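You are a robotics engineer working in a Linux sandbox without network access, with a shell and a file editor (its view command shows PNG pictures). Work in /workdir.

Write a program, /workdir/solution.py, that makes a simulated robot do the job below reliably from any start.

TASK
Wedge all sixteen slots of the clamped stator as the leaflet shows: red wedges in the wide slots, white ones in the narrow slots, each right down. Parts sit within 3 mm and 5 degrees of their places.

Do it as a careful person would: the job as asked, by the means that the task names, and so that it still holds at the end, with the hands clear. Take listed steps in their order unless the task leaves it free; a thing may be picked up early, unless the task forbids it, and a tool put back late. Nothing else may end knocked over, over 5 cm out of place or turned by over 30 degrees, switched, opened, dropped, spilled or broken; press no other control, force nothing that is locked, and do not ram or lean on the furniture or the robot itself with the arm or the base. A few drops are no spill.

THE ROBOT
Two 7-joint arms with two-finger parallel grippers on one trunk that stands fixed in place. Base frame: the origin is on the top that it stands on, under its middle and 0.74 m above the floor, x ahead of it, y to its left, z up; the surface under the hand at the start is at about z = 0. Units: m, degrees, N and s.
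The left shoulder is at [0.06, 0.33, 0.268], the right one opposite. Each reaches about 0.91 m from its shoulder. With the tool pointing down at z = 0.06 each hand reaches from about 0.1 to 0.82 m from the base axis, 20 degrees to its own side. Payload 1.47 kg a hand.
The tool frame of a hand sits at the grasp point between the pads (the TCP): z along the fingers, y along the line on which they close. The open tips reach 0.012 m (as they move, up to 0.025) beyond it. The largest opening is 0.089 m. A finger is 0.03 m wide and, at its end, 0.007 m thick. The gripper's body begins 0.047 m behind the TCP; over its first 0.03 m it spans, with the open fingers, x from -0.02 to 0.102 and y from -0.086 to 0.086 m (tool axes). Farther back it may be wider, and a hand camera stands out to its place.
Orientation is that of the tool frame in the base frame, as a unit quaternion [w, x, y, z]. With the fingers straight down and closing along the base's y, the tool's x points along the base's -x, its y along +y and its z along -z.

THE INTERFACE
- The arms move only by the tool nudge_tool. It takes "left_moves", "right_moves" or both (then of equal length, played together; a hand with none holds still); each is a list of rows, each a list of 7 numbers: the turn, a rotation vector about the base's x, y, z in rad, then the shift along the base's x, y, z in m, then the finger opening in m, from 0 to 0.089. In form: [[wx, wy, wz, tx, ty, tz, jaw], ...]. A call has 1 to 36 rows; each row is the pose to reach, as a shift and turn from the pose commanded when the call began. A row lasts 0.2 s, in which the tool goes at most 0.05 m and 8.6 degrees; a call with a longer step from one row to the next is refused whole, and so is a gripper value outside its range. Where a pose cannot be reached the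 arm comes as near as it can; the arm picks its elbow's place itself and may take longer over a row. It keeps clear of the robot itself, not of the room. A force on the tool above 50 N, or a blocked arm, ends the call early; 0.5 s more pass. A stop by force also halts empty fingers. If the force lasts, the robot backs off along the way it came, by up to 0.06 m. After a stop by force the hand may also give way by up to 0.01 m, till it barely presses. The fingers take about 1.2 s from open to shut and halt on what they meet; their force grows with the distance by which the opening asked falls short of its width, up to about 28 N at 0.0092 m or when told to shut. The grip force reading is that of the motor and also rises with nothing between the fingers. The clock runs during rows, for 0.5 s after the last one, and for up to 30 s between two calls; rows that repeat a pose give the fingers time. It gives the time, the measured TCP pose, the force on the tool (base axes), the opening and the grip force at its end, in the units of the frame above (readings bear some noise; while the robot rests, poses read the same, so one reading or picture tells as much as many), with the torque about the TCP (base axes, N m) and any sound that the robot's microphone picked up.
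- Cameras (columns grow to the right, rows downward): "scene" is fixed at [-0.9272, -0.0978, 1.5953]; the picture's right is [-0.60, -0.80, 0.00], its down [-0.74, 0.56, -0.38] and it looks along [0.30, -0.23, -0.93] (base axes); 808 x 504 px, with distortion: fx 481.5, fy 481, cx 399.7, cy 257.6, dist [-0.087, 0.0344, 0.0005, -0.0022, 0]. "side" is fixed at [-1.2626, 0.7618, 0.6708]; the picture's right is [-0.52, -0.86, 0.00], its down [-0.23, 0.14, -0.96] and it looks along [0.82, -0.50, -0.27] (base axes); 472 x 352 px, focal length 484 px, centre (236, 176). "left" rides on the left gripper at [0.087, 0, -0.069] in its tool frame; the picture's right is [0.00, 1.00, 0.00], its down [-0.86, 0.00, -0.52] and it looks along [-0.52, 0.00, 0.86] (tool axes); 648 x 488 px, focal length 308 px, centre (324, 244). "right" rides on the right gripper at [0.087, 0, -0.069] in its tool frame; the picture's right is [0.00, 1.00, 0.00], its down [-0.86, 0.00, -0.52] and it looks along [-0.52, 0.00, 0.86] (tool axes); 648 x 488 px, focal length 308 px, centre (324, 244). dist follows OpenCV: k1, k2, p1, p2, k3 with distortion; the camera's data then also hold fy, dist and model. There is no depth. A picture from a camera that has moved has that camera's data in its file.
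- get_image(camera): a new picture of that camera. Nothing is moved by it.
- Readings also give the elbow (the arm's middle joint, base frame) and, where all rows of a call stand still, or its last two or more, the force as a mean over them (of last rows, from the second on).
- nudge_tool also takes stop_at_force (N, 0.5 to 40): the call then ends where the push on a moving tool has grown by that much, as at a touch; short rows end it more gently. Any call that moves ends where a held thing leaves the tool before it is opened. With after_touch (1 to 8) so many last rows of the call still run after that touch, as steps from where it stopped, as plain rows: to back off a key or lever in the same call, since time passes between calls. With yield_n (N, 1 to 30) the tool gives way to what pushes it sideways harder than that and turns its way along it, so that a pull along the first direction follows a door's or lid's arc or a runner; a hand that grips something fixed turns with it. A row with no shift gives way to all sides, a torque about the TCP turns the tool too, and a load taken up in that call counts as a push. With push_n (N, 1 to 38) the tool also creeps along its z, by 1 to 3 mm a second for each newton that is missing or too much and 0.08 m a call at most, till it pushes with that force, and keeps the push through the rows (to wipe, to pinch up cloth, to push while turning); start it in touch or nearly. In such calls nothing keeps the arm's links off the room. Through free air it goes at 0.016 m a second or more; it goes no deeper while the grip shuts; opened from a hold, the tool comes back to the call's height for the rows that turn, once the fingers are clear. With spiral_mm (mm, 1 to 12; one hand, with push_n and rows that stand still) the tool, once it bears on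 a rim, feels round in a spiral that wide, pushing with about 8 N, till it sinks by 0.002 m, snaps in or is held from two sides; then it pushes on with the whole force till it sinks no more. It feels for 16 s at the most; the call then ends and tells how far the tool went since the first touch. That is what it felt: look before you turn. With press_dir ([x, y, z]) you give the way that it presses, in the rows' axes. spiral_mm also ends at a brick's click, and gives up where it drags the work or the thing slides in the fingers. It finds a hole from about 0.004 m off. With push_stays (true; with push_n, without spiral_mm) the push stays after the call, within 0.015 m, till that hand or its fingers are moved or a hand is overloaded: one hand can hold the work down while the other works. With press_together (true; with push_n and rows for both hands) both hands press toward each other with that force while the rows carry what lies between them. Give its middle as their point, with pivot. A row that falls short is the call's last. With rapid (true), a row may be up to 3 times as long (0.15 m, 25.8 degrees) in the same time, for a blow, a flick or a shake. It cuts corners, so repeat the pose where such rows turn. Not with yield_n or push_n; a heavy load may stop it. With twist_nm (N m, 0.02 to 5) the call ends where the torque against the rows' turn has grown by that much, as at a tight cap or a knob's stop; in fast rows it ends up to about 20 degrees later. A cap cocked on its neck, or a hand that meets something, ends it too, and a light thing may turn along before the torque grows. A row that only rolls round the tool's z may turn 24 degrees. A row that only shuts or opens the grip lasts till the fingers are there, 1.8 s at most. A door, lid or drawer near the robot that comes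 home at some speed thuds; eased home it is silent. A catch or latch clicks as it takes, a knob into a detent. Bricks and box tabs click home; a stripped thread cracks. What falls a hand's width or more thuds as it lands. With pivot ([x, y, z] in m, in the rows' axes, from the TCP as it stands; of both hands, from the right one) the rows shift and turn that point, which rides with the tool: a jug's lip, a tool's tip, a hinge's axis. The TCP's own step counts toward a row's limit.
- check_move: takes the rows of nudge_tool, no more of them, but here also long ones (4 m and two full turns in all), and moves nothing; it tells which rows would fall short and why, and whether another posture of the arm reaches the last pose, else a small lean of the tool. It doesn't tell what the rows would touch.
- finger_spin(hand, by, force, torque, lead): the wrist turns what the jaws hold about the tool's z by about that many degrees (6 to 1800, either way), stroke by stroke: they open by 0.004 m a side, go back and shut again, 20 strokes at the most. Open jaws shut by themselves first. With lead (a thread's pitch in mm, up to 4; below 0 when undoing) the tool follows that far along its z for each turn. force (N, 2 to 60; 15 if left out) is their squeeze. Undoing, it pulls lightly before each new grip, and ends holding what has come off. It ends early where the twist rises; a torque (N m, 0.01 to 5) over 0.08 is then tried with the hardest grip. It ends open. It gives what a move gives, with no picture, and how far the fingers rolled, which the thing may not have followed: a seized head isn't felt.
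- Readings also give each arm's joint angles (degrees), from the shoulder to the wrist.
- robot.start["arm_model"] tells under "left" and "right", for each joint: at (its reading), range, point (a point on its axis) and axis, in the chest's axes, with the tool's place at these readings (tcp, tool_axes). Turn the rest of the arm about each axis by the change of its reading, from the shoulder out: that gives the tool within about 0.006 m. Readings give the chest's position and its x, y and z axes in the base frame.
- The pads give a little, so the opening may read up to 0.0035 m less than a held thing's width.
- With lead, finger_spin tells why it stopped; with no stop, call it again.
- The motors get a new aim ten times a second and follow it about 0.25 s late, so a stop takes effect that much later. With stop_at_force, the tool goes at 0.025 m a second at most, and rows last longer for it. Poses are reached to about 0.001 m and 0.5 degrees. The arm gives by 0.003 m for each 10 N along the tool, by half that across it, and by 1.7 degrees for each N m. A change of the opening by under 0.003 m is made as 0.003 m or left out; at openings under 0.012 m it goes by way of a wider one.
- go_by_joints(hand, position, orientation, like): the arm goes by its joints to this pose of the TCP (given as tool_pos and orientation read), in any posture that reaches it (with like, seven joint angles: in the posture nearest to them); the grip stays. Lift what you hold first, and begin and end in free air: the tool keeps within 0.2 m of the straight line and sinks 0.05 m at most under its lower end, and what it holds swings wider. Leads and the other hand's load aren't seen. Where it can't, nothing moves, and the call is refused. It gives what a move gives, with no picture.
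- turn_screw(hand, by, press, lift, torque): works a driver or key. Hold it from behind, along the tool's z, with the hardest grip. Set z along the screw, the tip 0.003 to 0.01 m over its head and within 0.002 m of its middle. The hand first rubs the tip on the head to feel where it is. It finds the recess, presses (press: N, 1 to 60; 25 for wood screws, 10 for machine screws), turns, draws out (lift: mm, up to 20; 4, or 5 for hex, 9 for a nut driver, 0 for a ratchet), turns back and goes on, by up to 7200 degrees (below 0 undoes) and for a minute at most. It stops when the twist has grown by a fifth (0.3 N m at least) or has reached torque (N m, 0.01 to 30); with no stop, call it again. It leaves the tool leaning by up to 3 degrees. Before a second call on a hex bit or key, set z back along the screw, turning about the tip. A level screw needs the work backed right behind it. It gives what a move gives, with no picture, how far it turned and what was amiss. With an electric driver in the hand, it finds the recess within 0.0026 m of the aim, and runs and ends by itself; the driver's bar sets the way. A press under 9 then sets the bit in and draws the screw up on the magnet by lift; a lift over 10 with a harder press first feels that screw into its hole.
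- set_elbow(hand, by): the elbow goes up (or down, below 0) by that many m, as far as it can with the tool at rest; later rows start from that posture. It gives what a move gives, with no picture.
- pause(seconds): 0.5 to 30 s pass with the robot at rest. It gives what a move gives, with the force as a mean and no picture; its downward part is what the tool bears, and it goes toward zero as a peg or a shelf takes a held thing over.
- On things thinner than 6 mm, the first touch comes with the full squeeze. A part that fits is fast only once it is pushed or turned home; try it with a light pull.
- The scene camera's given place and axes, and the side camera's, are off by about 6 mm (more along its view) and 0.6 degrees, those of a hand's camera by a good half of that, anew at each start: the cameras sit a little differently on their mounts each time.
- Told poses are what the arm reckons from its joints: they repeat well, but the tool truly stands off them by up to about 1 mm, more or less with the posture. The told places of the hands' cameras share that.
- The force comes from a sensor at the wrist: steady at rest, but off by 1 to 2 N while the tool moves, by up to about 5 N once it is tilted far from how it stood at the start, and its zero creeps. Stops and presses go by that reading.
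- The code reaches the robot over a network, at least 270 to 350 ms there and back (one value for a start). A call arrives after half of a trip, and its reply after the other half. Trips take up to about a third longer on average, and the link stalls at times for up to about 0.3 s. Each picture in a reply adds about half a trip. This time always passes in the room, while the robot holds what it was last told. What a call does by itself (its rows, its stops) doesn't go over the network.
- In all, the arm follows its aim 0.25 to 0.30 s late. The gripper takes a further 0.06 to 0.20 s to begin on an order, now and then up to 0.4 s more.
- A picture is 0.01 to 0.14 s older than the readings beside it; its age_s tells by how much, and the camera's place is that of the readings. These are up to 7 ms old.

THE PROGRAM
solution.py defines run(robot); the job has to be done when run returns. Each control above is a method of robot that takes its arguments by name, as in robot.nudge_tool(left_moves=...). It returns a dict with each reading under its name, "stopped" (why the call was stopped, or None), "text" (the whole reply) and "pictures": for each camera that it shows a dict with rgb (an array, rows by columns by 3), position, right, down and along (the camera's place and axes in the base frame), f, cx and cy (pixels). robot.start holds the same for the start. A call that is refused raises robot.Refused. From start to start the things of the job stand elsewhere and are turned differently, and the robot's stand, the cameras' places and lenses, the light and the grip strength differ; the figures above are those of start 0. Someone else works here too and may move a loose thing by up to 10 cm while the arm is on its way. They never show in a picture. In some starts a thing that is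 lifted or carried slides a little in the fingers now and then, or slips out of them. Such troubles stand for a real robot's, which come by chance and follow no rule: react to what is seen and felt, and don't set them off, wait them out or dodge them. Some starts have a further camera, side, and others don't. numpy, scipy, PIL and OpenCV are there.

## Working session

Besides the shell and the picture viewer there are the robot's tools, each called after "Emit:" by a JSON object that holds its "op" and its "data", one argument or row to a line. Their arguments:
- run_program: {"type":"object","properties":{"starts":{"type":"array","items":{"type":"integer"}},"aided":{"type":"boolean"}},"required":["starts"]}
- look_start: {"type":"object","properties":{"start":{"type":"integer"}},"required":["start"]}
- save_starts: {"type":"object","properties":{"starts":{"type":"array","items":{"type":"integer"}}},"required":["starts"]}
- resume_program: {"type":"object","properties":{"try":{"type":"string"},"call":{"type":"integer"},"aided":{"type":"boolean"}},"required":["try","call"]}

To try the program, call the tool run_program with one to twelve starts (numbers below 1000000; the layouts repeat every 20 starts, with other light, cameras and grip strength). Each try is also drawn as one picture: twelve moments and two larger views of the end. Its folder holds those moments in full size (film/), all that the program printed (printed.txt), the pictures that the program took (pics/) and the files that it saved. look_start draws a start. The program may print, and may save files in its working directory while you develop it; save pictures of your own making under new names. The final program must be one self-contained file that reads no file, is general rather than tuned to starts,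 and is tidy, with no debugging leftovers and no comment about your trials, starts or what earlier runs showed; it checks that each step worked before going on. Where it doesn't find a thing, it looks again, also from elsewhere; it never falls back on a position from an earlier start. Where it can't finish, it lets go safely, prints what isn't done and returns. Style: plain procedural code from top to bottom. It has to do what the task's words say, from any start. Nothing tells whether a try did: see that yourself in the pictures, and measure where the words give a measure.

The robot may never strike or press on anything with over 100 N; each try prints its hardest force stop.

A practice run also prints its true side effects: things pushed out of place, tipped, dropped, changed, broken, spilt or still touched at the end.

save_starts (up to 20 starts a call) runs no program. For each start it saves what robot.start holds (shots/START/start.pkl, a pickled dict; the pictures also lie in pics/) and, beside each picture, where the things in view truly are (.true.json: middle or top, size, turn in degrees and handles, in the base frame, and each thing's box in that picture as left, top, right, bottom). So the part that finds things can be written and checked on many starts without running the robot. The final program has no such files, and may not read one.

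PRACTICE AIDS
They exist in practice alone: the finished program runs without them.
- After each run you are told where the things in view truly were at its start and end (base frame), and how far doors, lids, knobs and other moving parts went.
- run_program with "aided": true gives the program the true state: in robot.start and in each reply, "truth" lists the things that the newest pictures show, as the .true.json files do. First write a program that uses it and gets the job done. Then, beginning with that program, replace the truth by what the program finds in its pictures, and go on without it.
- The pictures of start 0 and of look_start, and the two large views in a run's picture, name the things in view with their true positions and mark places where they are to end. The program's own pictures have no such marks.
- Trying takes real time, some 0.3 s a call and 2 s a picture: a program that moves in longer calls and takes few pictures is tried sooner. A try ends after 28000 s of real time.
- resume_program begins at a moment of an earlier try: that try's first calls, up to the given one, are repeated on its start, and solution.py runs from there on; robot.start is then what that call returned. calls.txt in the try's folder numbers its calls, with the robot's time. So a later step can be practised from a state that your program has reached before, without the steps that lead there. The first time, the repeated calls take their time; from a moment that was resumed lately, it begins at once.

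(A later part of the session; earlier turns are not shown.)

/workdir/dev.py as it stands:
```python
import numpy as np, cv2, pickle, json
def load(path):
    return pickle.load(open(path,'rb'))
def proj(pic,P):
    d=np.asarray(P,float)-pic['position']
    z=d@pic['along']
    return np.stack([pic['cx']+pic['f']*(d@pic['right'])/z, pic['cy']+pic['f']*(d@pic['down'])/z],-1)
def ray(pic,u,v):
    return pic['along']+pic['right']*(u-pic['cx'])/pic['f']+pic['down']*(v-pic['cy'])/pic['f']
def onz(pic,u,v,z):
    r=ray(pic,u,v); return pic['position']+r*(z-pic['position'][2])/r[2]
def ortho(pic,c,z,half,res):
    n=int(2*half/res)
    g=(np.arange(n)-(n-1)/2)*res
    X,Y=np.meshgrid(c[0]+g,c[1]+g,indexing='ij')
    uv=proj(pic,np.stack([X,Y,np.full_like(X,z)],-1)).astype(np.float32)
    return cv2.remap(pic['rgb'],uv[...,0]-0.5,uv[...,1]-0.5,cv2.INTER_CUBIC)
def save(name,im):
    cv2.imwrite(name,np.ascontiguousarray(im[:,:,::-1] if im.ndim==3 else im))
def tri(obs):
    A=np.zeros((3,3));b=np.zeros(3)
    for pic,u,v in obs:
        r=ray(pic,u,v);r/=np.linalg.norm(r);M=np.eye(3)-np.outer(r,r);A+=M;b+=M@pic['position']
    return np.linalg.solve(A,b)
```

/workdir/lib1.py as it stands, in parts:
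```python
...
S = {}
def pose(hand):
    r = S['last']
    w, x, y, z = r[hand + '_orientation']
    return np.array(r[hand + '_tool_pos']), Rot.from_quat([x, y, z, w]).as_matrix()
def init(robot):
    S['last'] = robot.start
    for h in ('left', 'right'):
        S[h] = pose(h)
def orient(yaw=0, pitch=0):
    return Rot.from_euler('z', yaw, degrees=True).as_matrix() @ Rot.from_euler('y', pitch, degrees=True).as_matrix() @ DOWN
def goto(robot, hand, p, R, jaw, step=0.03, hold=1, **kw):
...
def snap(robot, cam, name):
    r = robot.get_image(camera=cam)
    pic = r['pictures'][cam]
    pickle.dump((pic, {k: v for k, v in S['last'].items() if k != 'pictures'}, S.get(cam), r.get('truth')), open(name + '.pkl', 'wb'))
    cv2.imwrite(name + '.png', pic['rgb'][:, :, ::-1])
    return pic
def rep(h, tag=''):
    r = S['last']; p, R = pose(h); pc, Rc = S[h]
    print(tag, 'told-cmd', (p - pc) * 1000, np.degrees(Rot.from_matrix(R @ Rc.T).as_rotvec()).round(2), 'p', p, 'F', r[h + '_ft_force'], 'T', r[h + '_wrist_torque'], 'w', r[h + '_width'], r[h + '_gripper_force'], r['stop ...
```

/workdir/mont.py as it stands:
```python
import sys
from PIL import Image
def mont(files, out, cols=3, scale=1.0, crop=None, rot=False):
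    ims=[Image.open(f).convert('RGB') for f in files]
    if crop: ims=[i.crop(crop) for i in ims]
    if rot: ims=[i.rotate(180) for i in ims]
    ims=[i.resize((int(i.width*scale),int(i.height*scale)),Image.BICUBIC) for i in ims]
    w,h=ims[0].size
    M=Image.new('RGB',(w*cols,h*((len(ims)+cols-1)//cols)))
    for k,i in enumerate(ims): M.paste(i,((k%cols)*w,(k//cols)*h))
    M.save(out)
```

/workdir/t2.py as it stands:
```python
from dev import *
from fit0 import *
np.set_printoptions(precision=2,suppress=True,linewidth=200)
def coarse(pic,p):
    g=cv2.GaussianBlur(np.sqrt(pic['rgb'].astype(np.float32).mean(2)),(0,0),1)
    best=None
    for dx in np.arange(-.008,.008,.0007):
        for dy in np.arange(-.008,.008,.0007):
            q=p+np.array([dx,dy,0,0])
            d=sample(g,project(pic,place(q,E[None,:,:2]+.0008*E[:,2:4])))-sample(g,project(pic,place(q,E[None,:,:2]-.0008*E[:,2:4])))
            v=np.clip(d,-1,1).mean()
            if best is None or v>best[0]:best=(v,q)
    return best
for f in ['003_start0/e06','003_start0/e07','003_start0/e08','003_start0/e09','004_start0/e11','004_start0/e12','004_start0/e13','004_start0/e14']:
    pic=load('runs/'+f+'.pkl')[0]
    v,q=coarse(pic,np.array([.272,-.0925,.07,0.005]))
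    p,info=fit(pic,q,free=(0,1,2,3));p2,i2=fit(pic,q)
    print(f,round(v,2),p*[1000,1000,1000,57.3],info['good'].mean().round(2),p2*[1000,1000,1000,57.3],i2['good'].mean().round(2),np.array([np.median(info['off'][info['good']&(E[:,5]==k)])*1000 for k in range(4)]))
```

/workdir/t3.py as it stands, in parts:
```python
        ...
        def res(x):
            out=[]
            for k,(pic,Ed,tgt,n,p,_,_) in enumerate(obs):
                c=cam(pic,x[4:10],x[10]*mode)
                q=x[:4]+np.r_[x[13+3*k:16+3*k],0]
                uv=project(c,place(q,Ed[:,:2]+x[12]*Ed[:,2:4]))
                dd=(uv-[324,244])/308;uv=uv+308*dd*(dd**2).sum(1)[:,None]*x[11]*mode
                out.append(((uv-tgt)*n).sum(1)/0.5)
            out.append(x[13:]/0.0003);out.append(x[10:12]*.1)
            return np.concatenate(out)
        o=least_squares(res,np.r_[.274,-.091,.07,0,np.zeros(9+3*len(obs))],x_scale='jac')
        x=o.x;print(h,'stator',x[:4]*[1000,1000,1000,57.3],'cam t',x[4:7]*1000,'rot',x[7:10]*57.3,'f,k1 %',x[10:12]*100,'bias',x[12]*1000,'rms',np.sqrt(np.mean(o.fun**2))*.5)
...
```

```bash
cd /workdir; sed -e 's/place(q,Ed\[:,:2\]+x\[12\]/place(q,Ed[:,:2]*(1+x[-1])+x[12]/; s/np.zeros(9+3\*len(obs))/np.zeros(10+3*len(obs))/; s/x\[13:\]\/0.0003/x[13:-1]\/0.0003/; s/,.bias.,/,"scale",x[-1]*100,"bias",/' t3.py > t4.py; python3 t4.py
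```

```text
left stator [276.62 -89.09  69.78   0.1 ] cam t [-1.37  0.5   2.41] rot [ 0.15  0.12 -0.03] f,k1 % [0. 0.] scale -3.436647666585737 bias 0.05361522609634743 rms 0.18103382284468214
   0 [278.46 -88.12  65.13  -0.02] 0.97 [ 0.01 -0.06  0.13]
   1 [277.68 -88.05  66.81  -0.  ] 0.92 [ 0.07 -0.1  -0.17]
   2 [276.75 -87.82  65.84   0.06] 0.99 [-0.14  0.18 -0.29]
   3 [277.71 -89.86  67.05  -0.04] 0.96 [ 0.04 -0.1  -0.06]
   4 [277.3  -86.49  66.93   0.04] 0.91 [-0.24 -0.03 -0.02]
   5 [277.69 -88.17  67.3    0.  ] 0.9 [0.04 0.18 0.15]
   6 [275.82 -86.4   67.02   0.06] 0.87 [-0.1  -0.    0.06]
   7 [276.82 -87.92  67.4    0.02] 0.93 [-0.05 -0.09  0.26]
   8 [274.22 -87.51  66.95   0.09] 0.88 [-0.04  0.15  0.03]
   9 [275.73 -88.77  66.05   0.1 ] 0.98 [ 0.1   0.02 -0.14]
   10 [275.35 -89.38  67.04   0.07] 0.91 [ 0.13 -0.22  0.04]
   11 [275.83 -87.84  64.92   0.05] 0.97 [0.17 0.07 0.01]
left stator [276.62 -89.08  69.79   0.1 ] cam t [-1.37  0.58  2.64] rot [ 0.17  0.12 -0.03] f,k1 % [-0.22  0.17] scale -3.3950859899028742 bias 0.05384281828833296 rms 0.1808021634386529
right stator [274.64 -90.39  69.24   0.03] cam t [2.47 2.66 5.55] rot [0.25 0.21 0.48] f,k1 % [-0. -0.] scale -3.3516590831879736 bias -0.0628546212161098 rms 0.21161670306565403
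   0 [273.28 -94.14  66.05   0.36] 0.94 [ 0.02 -0.13 -0.06]
   1 [272.29 -93.73  68.16   0.42] 0.88 [ 0.05 -0.09 -0.05]
   2 [273.06 -93.56  68.74   0.5 ] 0.98 [ 0.09 -0.03 -0.05]
   3 [274.81 -95.19  68.98   0.42] 0.9 [0.02 0.07 0.25]
   4 [271.9  -91.77  67.75   0.44] 0.91 [-0.22  0.05 -0.14]
   5 [270.16 -92.13  68.8    0.41] 0.87 [0.06 0.06 0.02]
   6 [271.77 -90.03  67.91   0.47] 0.9 [0.01 0.14 0.08]
   7 [270.35 -88.46  69.13   0.4 ] 0.89 [ 0.2  -0.04  0.32]
   8 [272.81 -88.17  67.66   0.47] 0.93 [ 0.1   0.   -0.19]
   9 [271.27 -88.57  68.67   0.55] 0.98 [-0.18  0.13 -0.11]
   10 [274.   -86.43  68.18   0.41] 0.9 [ 0.04 -0.07 -0.06]
   11 [270.64 -88.36  66.08   0.37] 0.96 [-0.19 -0.08 -0.02]
right stator [274.64 -90.39  69.22   0.02] cam t [2.46 2.68 6.05] rot [0.26 0.22 0.48] f,k1 % [-0.38 -0.14] scale -3.270600919926314 bias -0.06276200077850562 rms 0.21116421797932777
```

```bash
cd /workdir; cat lib1.py > solution.py; cat >> solution.py <<'EOF'
def run(robot):
    init(robot)
    h = 'left'
    S[h] = (np.array([0.272, -0.0915, 0.145]), S[h][1])
    C = np.array([0.2766, -0.0891, 0])
    k = 0
    th = np.radians(-11.25 + 0.1)
    er = np.array([np.cos(th), np.sin(th), 0]); et = np.array([-np.sin(th), np.cos(th), 0])
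    R = orient(np.degrees(th) + 90)
    for dr, dt in [(-2, 0), (2, 0), (3.2, 0), (-1.2, 0), (1.2, 0), (-0.6, 0), (0.6, 0), (0, 2.5), (0, -2.5), (0, 0)]:
        p = C + er * (0.0375 + dr / 1000) + et * dt / 1000
        goto(robot, h, p + [0, 0, 0.139], R, 0.0, hold=2)
        if k == 0: snap(robot, h, 'hover')
        r = goto(robot, h, p + [0, 0, 0.122], R, 0.0, step=0.001, stop_at_force=4)
        q = pose(h)[0] - C
        print(dr, dt, 'r,t,z', round((q @ er - 0.0375) * 1000, 2), round(q @ et * 1000, 2), round(q[2] * 1000, 1), 'F', np.array(r[h + '_ft_force']) @ np.array([er, et, [0, 0, 1]]).T, r[h + '_wrist_torque'], str(r['stopped'])[:18])
        snap(robot, h, f'e{k:02d}'); k += 1
        goto(robot, h, p + [0, 0, 0.142], R, 0.0, step=0.004, hold=1)
        print('    ', [(t['centre'], t['tilt'], t['foot_top_z']) for t in S['last']['truth'] if t['centre'][2] > 0.03 and 'wedge' in t['name']])
    goto(robot, h, p + [0, 0, 0.139], R, 0.0, hold=2)
    for z in np.arange(0.130, 0.094, -0.003):
        r = goto(robot, h, p + [0, 0, z], R, 0.0, step=0.001, stop_at_force=20, hold=2)
        rep(h, f'{z:.3f}')
        if r['stopped']: break
    snap(robot, h, 'in')
    print('    ', [(t['centre'], t['tilt'], t['foot_top_z']) for t in robot.get_image(camera=h)['truth'] if t['centre'][2] > 0.03 and 'wedge' in t['name']])
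EOF
```

```text
(no output)
```

Emit:
{"op": "resume_program", "data": {
  "try": "runs/004_start0",
  "call": 31,
  "aided": true
}}

```text
start 0: the program ran to its end; ended at 147 s after 57 calls; force stops 0; side effects: sw wide7 is still touched; picture: runs/006_start0/film.png
truly, at the start (base frame, m): wide wedge middle [0.19, 0.153, 0.026], turned -94.0 degrees; wide wedge middle [0.187, 0.115, 0.026], turned -94.0 degrees; narrow wedge middle [0.207, -0.216, 0.026], turned -112.0 degrees; narrow wedge middle [0.193, -0.251, 0.026], turned -112.0 degrees; wide wedge middle [0.225, 0.15, 0.026], turned -94.0 degrees; wide wedge middle [0.223, 0.112, 0.026], turned -94.0 degrees; narrow wedge middle [0.241, -0.229, 0.026], turned -112.0 degrees; narrow wedge middle [0.227, -0.264, 0.026], turned -112.0 degrees; wide wedge middle [0.261, 0.148, 0.026], turned -94.0 degrees; wide wedge middle [0.259, 0.11, 0.026], turned -94.0 degrees; narrow wedge middle [0.274, -0.242, 0.026], turned -112.0 degrees; narrow wedge middle [0.26, -0.278, 0.026], turned -112.0 degrees; wide wedge middle [0.297, 0.145, 0.026], turned -94.0 degrees; wide wedge middle [0.295, 0.107, 0.026], turned -94.0 degrees; narrow wedge middle [0.308, -0.255, 0.026], turned -112.0 degrees; narrow wedge middle [0.294, -0.291, 0.026], turned -112.0 degrees
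truly, at the end (base frame, m): wide wedge middle [0.19, 0.153, 0.026], turned -94.0 degrees; wide wedge middle [0.187, 0.115, 0.026], turned -94.0 degrees; narrow wedge middle [0.207, -0.216, 0.026], turned -112.0 degrees; narrow wedge middle [0.193, -0.251, 0.026], turned -112.0 degrees; wide wedge middle [0.225, 0.15, 0.026], turned -94.0 degrees; wide wedge middle [0.223, 0.112, 0.026], turned -94.0 degrees; narrow wedge middle [0.241, -0.229, 0.026], turned -112.0 degrees; narrow wedge middle [0.227, -0.264, 0.026], turned -112.0 degrees; wide wedge middle [0.259, 0.11, 0.026], turned -94.0 degrees; narrow wedge middle [0.274, -0.242, 0.026], turned -112.0 degrees; narrow wedge middle [0.26, -0.278, 0.026], turned -112.0 degrees; wide wedge middle [0.312, -0.097, 0.07], turned -101.0 degrees; narrow wedge middle [0.308, -0.255, 0.026], turned -112.0 degrees; narrow wedge middle [0.294, -0.291, 0.026], turned -112.0 degrees; narrow wedge block middle [0.251, -0.253, 0.009], turned -112.0 degrees; stator leaflet middle [0.541, -0.116, 0.133], turned -86.0 degrees
 [0.08, 0.132])]
0 2.5 r,t,z 0.18 2.74 132.2 F [-0.0193  0.0981  0.7   ] [0.01, 0.02, 0.01] stopped in row 11 
     [([0.313, -0.094, 0.106], 2, [0.08, 0.132])]
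0 -2.5 r,t,z -0.21 -3.05 132.1 F [-0.2943 -0.058   0.9   ] [0.02, -0.03, 0.01] stopped in row 10 
     [([0.312, -0.098, 0.106], 2, [0.079, 0.132])]
0 0 r,t,z -0.16 0.33 121.7 F [ 0.0179 -0.608   0.3   ] [0.0, 0.0, 0.0] None
     [([0.312, -0.096, 0.106], 2, [0.08, 0.132])]
0.130 told-cmd [-0.0922  0.3517 -0.1   ] [-0.29  0.35 -0.05] p [ 0.3133 -0.096   0.1299] F [-0.4, 0.2, 0.0] T [-0.03, -0.07, 0.01] w 0.0027 24.7 None 121.2
0.127 told-cmd [-0.2922  0.2517 -0.1   ] [-0.29  0.35 -0.05] p [ 0.3131 -0.0961  0.1269] F [-0.1, -0.2, 0.3] T [0.03, -0.02, 0.01] w 0.0027 24.8 None 123.3
0.124 told-cmd [-0.0922  0.3517 -0.3   ] [-0.29  0.35 -0.05] p [ 0.3133 -0.096   0.1237] F [-0.3, -0.4, 0.0] T [0.0, -0.04, 0.01] w 0.0027 24.8 None 125.3
0.121 told-cmd [-0.0922  0.3517  0.    ] [-0.29  0.35 -0.05] p [ 0.3133 -0.096   0.121 ] F [0.0, -0.1, -0.2] T [-0.04, 0.0, 0.01] w 0.0027 24.7 None 127.4
0.118 told-cmd [-0.0922  0.1517  0.    ] [-0.52  0.46 -0.05] p [ 0.3133 -0.0962  0.118 ] F [-1.3, -2.0, 0.3] T [-0.12, 0.06, 0.01] w 0.0027 25.6 None 129.5
0.115 told-cmd [-0.0922 -0.0483 -0.2   ] [-0.36  0.44 -0.05] p [ 0.3133 -0.0964  0.1148] F [-0.6, -0.8, 0.2] T [0.0, -0.04, 0.0] w 0.0027 25.1 None 131.6
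0.112 told-cmd [-0.0922 -0.0483  0.5   ] [-0.36  0.44 -0.05] p [ 0.3133 -0.0964  0.1125] F [-0.6, -0.9, 0.4] T [0.0, -0.01, 0.01] w 0.0027 25.4 None 133.6
0.109 told-cmd [-0.0922 -0.0483  1.7   ] [-0.45  0.37 -0.05] p [ 0.3133 -0.0964  0.1107] F [-2.0, -1.9, 2.8] T [0.01, 0.06, 0.01] w 0.0027 24.9 None 135.7
0.106 told-cmd [-0.0922 -0.2483  2.1   ] [-0.36  0.44 -0.13] p [ 0.3133 -0.0966  0.1081] F [-2.3, -1.7, 3.9] T [0.07, 0.04, 0.01] w 0.0027 25.0 None 137.8
0.103 told-cmd [-0.1922 -0.3483  3.7   ] [-0.29  0.35 -0.13] p [ 0.3132 -0.0967  0.1067] F [-3.6, 0.5, 8.8] T [0.14, 0.02, 0.03] w 0.0027 24.9 None 139.8
0.100 told-cmd [-0.1922 -0.4483  6.6   ] [-0.07  0.09 -0.13] p [ 0.3132 -0.0968  0.1066] F [-5.5, 3.8, 15.2] T [0.18, 0.06, 0.07] w 0.0027 25.5 None 141.9
0.097 told-cmd [-0.1922 -0.4483  9.6   ] [-0.07  0.09 -0.13] p [ 0.3132 -0.0968  0.1066] F [-6.8, 5.7, 19.4] T [0.25, 0.06, 0.07] w 0.0027 25.4 None 144.0
0.094 told-cmd [-0.1922 -0.5483 12.6   ] [ 0.    0.   -0.13] p [ 0.3132 -0.0969  0.1066] F [-8.5, 8.8, 25.7] T [0.3, 0.1, 0.08] w 0.0027 24.6 None 146.1
     [([0.312, -0.097, 0.07], 2, [0.044, 0.097])]
```

```bash
cd /workdir; head -14 runs/006_start0/printed.txt | cut -c1-140; python3 -c "
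from mont import *
d='runs/006_start0/'
mont([d+f'{i}.png' for i in ('hover','e00','e01','e02','e05','e09','in')],'view/a.png',4,3,crop=(244,200,404,380))
"
```

```text
-2 0 r,t,z -1.55 -0.87 126.3 F [ 0.9174 -1.5519  0.4   ] [-0.04, -0.05, 0.0] stopped in row 16 
     [([0.31, -0.094, 0.106], 0, [0.08, 0.132])]
2 0 r,t,z 2.12 0.67 132.0 F [-0.0788 -0.1175  0.9   ] [0.05, 0.0, 0.01] stopped in row 11 
     [([0.315, -0.096, 0.106], 0, [0.08, 0.132])]
3.2 0 r,t,z 3.06 0.04 132.3 F [ 0.0387 -0.1962  0.7   ] [0.03, 0.0, 0.0] stopped in row 10 
     [([0.316, -0.096, 0.106], 0, [0.08, 0.132])]
-1.2 0 r,t,z -1.2 -0.59 121.9 F [ 0.6589 -2.8259  0.9   ] [-0.11, -0.01, 0.01] None
     [([0.311, -0.096, 0.106], 2, [0.08, 0.132])]
1.2 0 r,t,z 0.76 -0.2 131.2 F [-0.8236  0.0415  0.7   ] [0.01, -0.04, 0.01] stopped in row 12 
     [([0.314, -0.096, 0.106], 2, [0.08, 0.132])]
-0.6 0 r,t,z -0.08 -0.07 121.7 F [-0.0623 -1.2354  0.5   ] [-0.01, -0.01, 0.01] None
     [([0.312, -0.096, 0.106], 2, [0.08, 0.133])]
0.6 0 r,t,z 0.88 0.23 131.3 F [-0.7462 -0.3509  0.4   ] [0.04, -0.02, 0.01] stopped in row 12 
     [([0.314, -0.096, 0.106], 2, [0.08, 0.132])]
```

View /workdir/view/a.png

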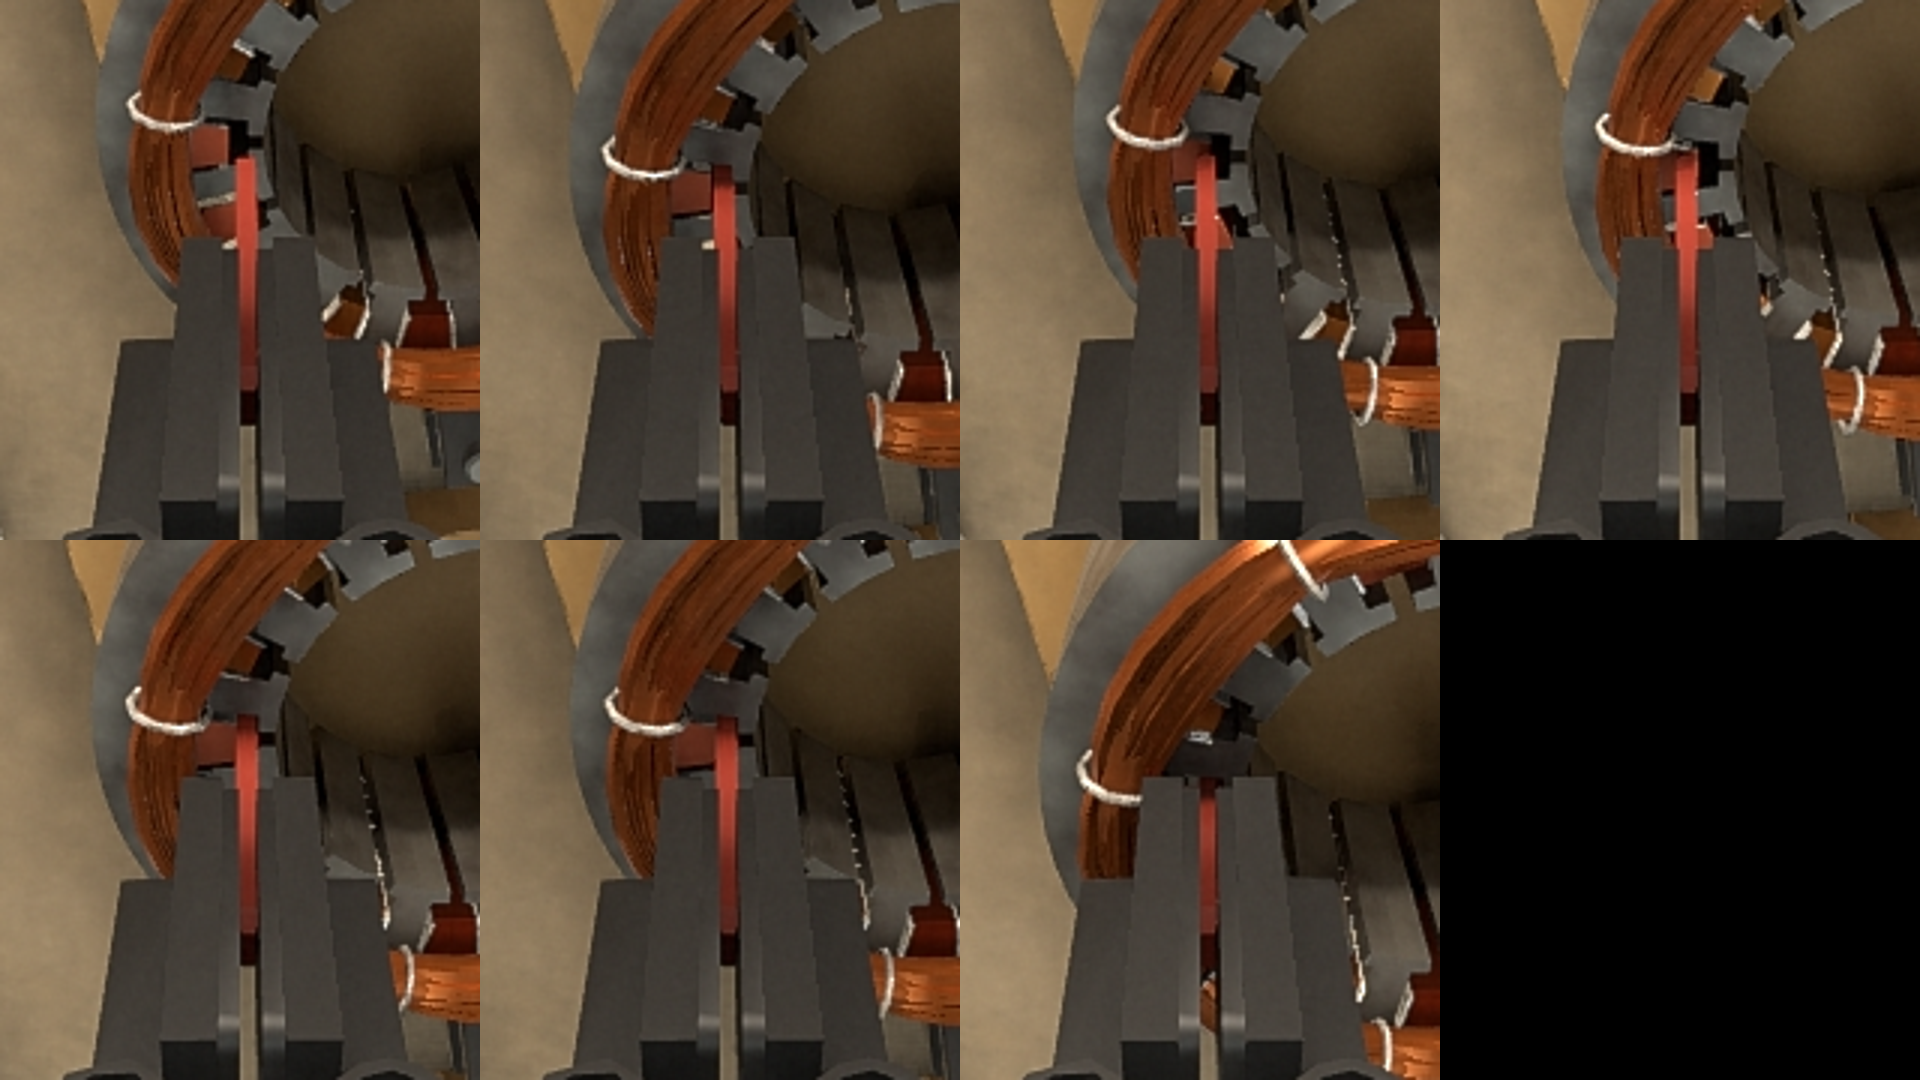

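```bash
cd /workdir; tail -16 runs/006_start0/calls.txt | head -16 | tr '\n' ';'; cat lib1.py > solution.py; cat >> solution.py <<'EOF'
def run(robot):
    init(robot)
    h = 'left'
    C = np.array([0.2766, -0.0891, 0])
    th = np.radians(-11.25 + 0.1)
    er = np.array([np.cos(th), np.sin(th), 0]); et = np.array([-np.sin(th), np.cos(th), 0])
    R = orient(np.degrees(th) + 90)
    def tr(tag):
        r = robot.get_image(camera=h); cv2.imwrite(tag + '.png', r['pictures'][h]['rgb'][:, :, ::-1])
        print('    ', tag, [(t['centre'], t['tilt'], t['foot_top_z']) for t in r['truth'] if t['centre'][2] > 0.03 and 'wedge' in t['name']])
    p = pose(h)[0]; rep(h)
    goto(robot, h, p, S[h][1], 0.009, hold=3); rep(h, 'open'); tr('a')
    goto(robot, h, p + [0, 0, 0.03], S[h][1], 0.009, hold=1); tr('b')
    p = C + er * 0.033
    goto(robot, h, p + [0, 0, 0.135], R, 0.0, hold=3); tr('c')
    for z in np.arange(0.126, 0.088, -0.003):
        r = goto(robot, h, p + [0, 0, z], R, 0.0, step=0.001, stop_at_force=30, hold=2)
        rep(h, f'{z:.3f}')
        if r['stopped'] or r[h + '_ft_force'][2] > 30: break
    print(r['text'][-200:])
    tr('d')
    goto(robot, h, p + [0, 0, 0.135], R, 0.0, hold=3); tr('e')
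    goto(robot, h, p + [0, 0, 0.135], orient(0), 0.089, hold=3); tr('f')
EOF
```

```text
73 117.9 s nudge_tool;74 121.2 s nudge_tool;75 123.3 s nudge_tool;76 125.3 s nudge_tool;77 127.4 s nudge_tool;78 129.5 s nudge_tool;79 131.6 s nudge_tool;80 133.6 s nudge_tool;81 135.7 s nudge_tool;82 137.8 s nudge_tool;83 139.8 s nudge_tool;84 141.9 s nudge_tool;85 144.0 s nudge_tool;86 146.1 s nudge_tool;87 146.5 s get_image;88 147.1 s get_image;
```

Emit:
{"op": "resume_program", "data": {
  "try": "runs/006_start0",
  "call": 80,
  "aided": true
}}

```text
start 0: the program ran to its end; ended at 175 s after 24 calls; force stops 0; side effects: none; picture: runs/007_start0/film.png
truly, at the start (base frame, m): wide wedge middle [0.19, 0.153, 0.026], turned -94.0 degrees; wide wedge middle [0.187, 0.115, 0.026], turned -94.0 degrees; narrow wedge middle [0.207, -0.216, 0.026], turned -112.0 degrees; narrow wedge middle [0.193, -0.251, 0.026], turned -112.0 degrees; wide wedge middle [0.225, 0.15, 0.026], turned -94.0 degrees; wide wedge middle [0.223, 0.112, 0.026], turned -94.0 degrees; narrow wedge middle [0.241, -0.229, 0.026], turned -112.0 degrees; narrow wedge middle [0.227, -0.264, 0.026], turned -112.0 degrees; wide wedge middle [0.261, 0.148, 0.026], turned -94.0 degrees; wide wedge middle [0.259, 0.11, 0.026], turned -94.0 degrees; narrow wedge middle [0.274, -0.242, 0.026], turned -112.0 degrees; narrow wedge middle [0.26, -0.278, 0.026], turned -112.0 degrees; wide wedge middle [0.297, 0.145, 0.026], turned -94.0 degrees; wide wedge middle [0.295, 0.107, 0.026], turned -94.0 degrees; narrow wedge middle [0.308, -0.255, 0.026], turned -112.0 degrees; narrow wedge middle [0.294, -0.291, 0.026], turned -112.0 degrees
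truly, at the end (base frame, m): narrow wedge middle [0.207, -0.216, 0.026], turned -112.0 degrees; narrow wedge middle [0.193, -0.251, 0.026], turned -112.0 degrees; narrow wedge middle [0.241, -0.229, 0.026], turned -112.0 degrees; narrow wedge middle [0.227, -0.264, 0.026], turned -112.0 degrees; narrow wedge middle [0.274, -0.242, 0.026], turned -112.0 degrees; narrow wedge middle [0.26, -0.278, 0.026], turned -112.0 degrees; wide wedge middle [0.312, -0.097, 0.052], turned -101.0 degrees; narrow wedge middle [0.308, -0.255, 0.026], turned -112.0 degrees; narrow wedge middle [0.294, -0.291, 0.026], turned -112.0 degrees; narrow wedge block middle [0.251, -0.253, 0.009], turned -112.0 degrees; stator leaflet middle [0.541, -0.116, 0.133], turned -86.0 degrees; wide wedge block middle [0.242, 0.13, 0.009], turned -94.0 degrees; spinner nut middle [0.252, 0.222, 0.012], turned -90.0 degrees; small thumb nut middle [0.195, 0.237, 0.007], turned -90.0 degrees; fan impeller middle [0.352, 0.315, 0.011], turned -90.0 degrees
 135.3
     a [([0.312, -0.097, 0.052], 0, [0.026, 0.078])]
     b [([0.312, -0.097, 0.052], 0, [0.026, 0.078])]
     c [([0.312, -0.097, 0.052], 0, [0.026, 0.078])]
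0.126 told-cmd [ 0.3229  0.7815 -1.1   ] [ 0.09  0.07 -0.05] p [ 0.3093 -0.0947  0.1249] F [-0.4, -0.5, 0.4] T [0.08, -0.07, 0.01] w 0.0 22.4 None 143.4
0.123 told-cmd [ 0.2229  0.7815 -0.9   ] [ 0.09  0.07 -0.05] p [ 0.3092 -0.0947  0.1221] F [-0.2, 0.0, 0.4] T [0.01, -0.04, 0.01] w 0.0 22.7 None 145.4
0.120 told-cmd [ 0.3229  0.5815 -0.4   ] [ 0.09  0.07 -0.05] p [ 0.3093 -0.0949  0.1196] F [-0.3, 0.0, 0.3] T [-0.01, -0.04, 0.01] w 0.0 22.3 None 147.6
0.117 told-cmd [ 0.1229  0.7815 -0.4   ] [ 0.09  0.07 -0.05] p [ 0.3091 -0.0947  0.1166] F [-0.3, -0.2, 0.5] T [0.03, -0.05, 0.02] w 0.0 22.8 None 149.7
0.114 told-cmd [ 0.3229  0.4815 -0.8   ] [ 0.09  0.07 -0.05] p [ 0.3093 -0.095   0.1132] F [-0.3, -0.1, 0.3] T [0.01, -0.05, 0.01] w 0.0 22.6 None 151.8
0.111 told-cmd [ 0.2229  0.6815 -0.8   ] [ 0.09  0.07 -0.05] p [ 0.3092 -0.0948  0.1102] F [0.0, -0.1, 0.6] T [0.02, 0.0, 0.01] w 0.0 23.0 None 153.8
0.108 told-cmd [ 0.2229  0.7815 -1.    ] [ 0.09  0.07 -0.05] p [ 0.3092 -0.0947  0.107 ] F [-0.2, -0.1, 0.4] T [0.01, -0.03, 0.01] w 0.0 22.2 None 155.9
0.105 told-cmd [ 0.5229  0.6815 -0.4   ] [ 0.09  0.07 -0.05] p [ 0.3095 -0.0948  0.1046] F [-0.2, -0.1, 0.5] T [0.02, -0.03, 0.01] w 0.0 23.0 None 157.9
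0.102 told-cmd [0.2229 0.6815 0.    ] [ 0.    0.   -0.05] p [ 0.3092 -0.0948  0.102 ] F [-0.6, 0.0, 2.5] T [-0.01, -0.1, 0.01] w 0.0 22.8 None 160.0
0.099 told-cmd [0.5229 0.1815 2.6   ] [-0.09 -0.07 -0.05] p [ 0.3095 -0.0953  0.1016] F [-0.5, 0.8, 6.4] T [0.0, -0.12, 0.01] w 0.0 22.7 None 162.1
0.096 told-cmd [ 0.4229 -0.0185  5.2   ] [-0.02 -0.16  0.12] p [ 0.3094 -0.0955  0.1012] F [-2.3, 3.7, 12.7] T [0.09, -0.12, 0.03] w 0.0 22.2 None 164.1
0.093 told-cmd [ 0.5229 -0.1185  7.8   ] [-0.02 -0.16  0.12] p [ 0.3095 -0.0956  0.1008] F [-3.4, 5.9, 16.9] T [0.12, -0.1, 0.04] w 0.0 23.0 None 166.2
0.090 told-cmd [ 0.6229 -0.1185 10.2   ] [-0.03 -0.32 -0.05] p [ 0.3096 -0.0956  0.1002] F [-5.3, 9.0, 23.2] T [0.18, -0.1, 0.02] w 0.0 22.2 None 168.2
 -0.547, 0.3989]
left joints allow a turn about the tool's z of: [170.0, -220.0]
chest position: [-0.0001, 0.0001, 0.2679]
chest axes: [[1.0, 0.0, 0.0002], [0.0, 1.0, -0.0001], [-0.0002, 0.0001, 1.0]]
     d [([0.312, -0.097, 0.052], 1, [0.026, 0.078])]
     e [([0.312, -0.097, 0.052], 0, [0.026, 0.078])]
     f [([0.312, -0.097, 0.052], 0, [0.026, 0.078])]
```

```bash
cd /workdir; python3 -c "
from PIL import Image
d='runs/007_start0/'
a=Image.open(d+'f.png').crop((174,90,474,390)).resize((750,750),Image.BICUBIC)
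b=Image.open('runs/003_start0/e04.png').rotate(180).crop((290,115,430,255)).resize((750,750),Image.BICUBIC)
M=Image.new('RGB',(1500,750));M.paste(a,(0,0));M.paste(b,(750,0));M.save('view/a.png')"
```

```text
(no output)
```

View /workdir/view/a.png

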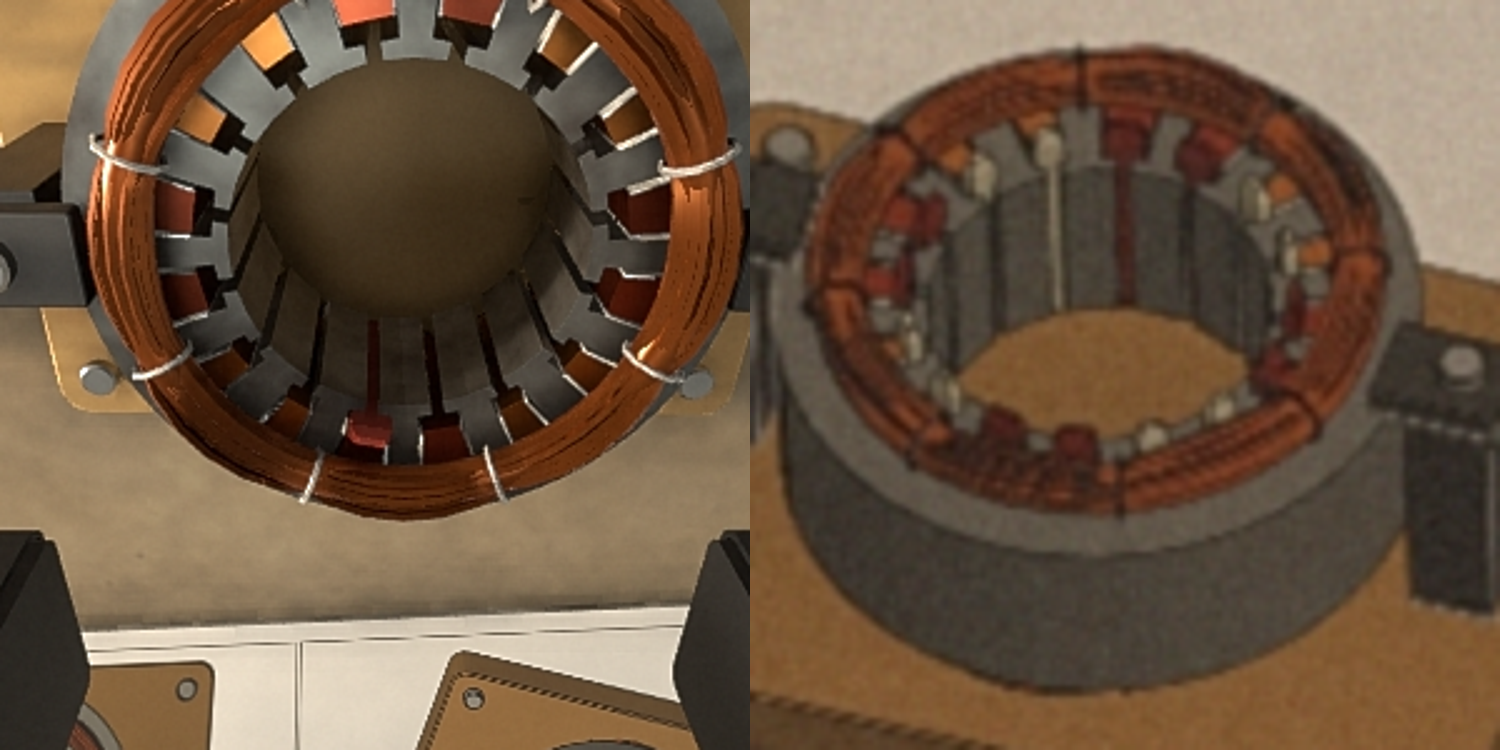

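Emit:
{"op": "save_starts", "data": {
  "starts": [20,21,23,25,27,29,30,32,33,35,36,37,38,40,45,49,52,53,57,58]
}}

```text
shots/20: start.pkl, pics/000_scene.true.json, pics/000_right.true.json, pics/000_left.true.json, pics/000_side.true.json
shots/21: start.pkl, pics/000_scene.true.json, pics/000_right.true.json, pics/000_left.true.json, pics/000_side.true.json
shots/23: start.pkl, pics/000_scene.true.json, pics/000_right.true.json, pics/000_left.true.json, pics/000_side.true.json
shots/25: start.pkl, pics/000_scene.true.json, pics/000_right.true.json, pics/000_left.true.json, pics/000_side.true.json
shots/27: start.pkl, pics/000_scene.true.json, pics/000_right.true.json, pics/000_left.true.json, pics/000_side.true.json
shots/29: start.pkl, pics/000_scene.true.json, pics/000_right.true.json, pics/000_left.true.json, pics/000_side.true.json
shots/30: start.pkl, pics/000_scene.true.json, pics/000_right.true.json, pics/000_left.true.json, pics/000_side.true.json
shots/32: start.pkl, pics/000_scene.true.json, pics/000_right.true.json, pics/000_left.true.json, pics/000_side.true.json
shots/33: start.pkl, pics/000_scene.true.json, pics/000_right.true.json, pics/000_left.true.json, pics/000_side.true.json
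shots/35: start.pkl, pics/000_scene.true.json, pics/000_right.true.json, pics/000_left.true.json, pics/000_side.true.json
shots/36: start.pkl, pics/000_scene.true.json, pics/000_right.true.json, pics/000_left.true.json, pics/000_side.true.json
shots/37: start.pkl, pics/000_scene.true.json, pics/000_right.true.json, pics/000_left.true.json, pics/000_side.true.json
shots/38: start.pkl, pics/000_scene.true.json, pics/000_right.true.json, pics/000_left.true.json, pics/000_side.true.json
shots/40: start.pkl, pics/000_scene.true.json, pics/000_right.true.json, pics/000_left.true.json, pics/000_side.true.json
shots/45: start.pkl, pics/000_scene.true.json, pics/000_right.true.json, pics/000_left.true.json, pics/000_side.true.json
shots/49: start.pkl, pics/000_scene.true.json, pics/000_right.true.json, pics/000_left.true.json, pics/000_side.true.json
shots/52: start.pkl, pics/000_scene.true.json, pics/000_right.true.json, pics/000_left.true.json, pics/000_side.true.json
shots/53: start.pkl, pics/000_scene.true.json, pics/000_right.true.json, pics/000_left.true.json, pics/000_side.true.json
shots/57: start.pkl, pics/000_scene.true.json, pics/000_right.true.json, pics/000_left.true.json, pics/000_side.true.json
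shots/58: start.pkl, pics/000_scene.true.json, pics/000_right.true.json, pics/000_left.true.json, pics/000_side.true.json
```

```bash
cd /workdir; cat > t5.py <<'EOF'
from dev import *
import glob
# block dims, pocket grid from truth
for s in (1,2,3,5,8):
    th={}
    for f in glob.glob(f'shots/{s}/pics/*.true.json'):
        for t in json.load(open(f))['things']: th[(t['name'],tuple(t.get('centre',[])))]=t
    for b in th.values():
        if b['name'].endswith('wedge block'):
            a=np.radians(b['yaw']);R=np.array([[np.cos(a),-np.sin(a)],[np.sin(a),np.cos(a)]])
            W=np.array([t['centre'][:2] for t in th.values() if t['name']==b['name'][:-6]])
            print(s,b['name'],np.round(np.abs((W-b['centre'][:2])@R)*1000).astype(int).tolist())
ims=[]
for s,c in ((0,'right'),(5,'right'),(9,'right'),(10,'right'),(13,'right'),(17,'right'),(18,'right'),(11,'left')):
    p=load(f'shots/{s}/start.pkl')['pictures'][c]
    f=cv2.GaussianBlur(p['rgb'].astype(np.float32),(0,0),1)[:200,130:]+8
    a=np.log(f[...,0]/f[...,2]);b=np.log(f[...,0]/f[...,1]);a-=np.median(a);b-=np.median(b)
    ims.append(np.hstack([np.clip(128+a*200,0,255),np.clip(128+b*300,0,255)]).astype(np.uint8))
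save('view/a.png',np.hstack([np.vstack(ims[:4]),np.vstack(ims[4:])]))
EOF
python3 t5.py
```

```text
1 wide wedge block [[18, 54], [20, 54], [19, 18], [19, 18], [19, 18], [19, 18], [20, 55], [18, 54]]
1 narrow wedge block [[19, 18], [19, 18], [19, 18], [20, 54], [19, 54]]
2 narrow wedge block [[20, 54]]
2 wide wedge block [[20, 54], [18, 54]]
3 wide wedge block [[20, 18], [18, 19], [20, 54], [18, 55]]
3 narrow wedge block [[19, 19], [19, 18], [19, 55], [19, 54]]
5 narrow wedge block [[19, 55], [19, 54], [18, 19], [20, 18], [19, 17], [19, 18], [19, 53], [19, 54]]
5 wide wedge block [[20, 53]]
8 narrow wedge block [[19, 18], [19, 18], [19, 55], [19, 54]]
8 wide wedge block [[19, 54], [20, 54], [19, 18], [19, 17], [19, 18], [18, 19], [20, 54], [19, 54]]
```

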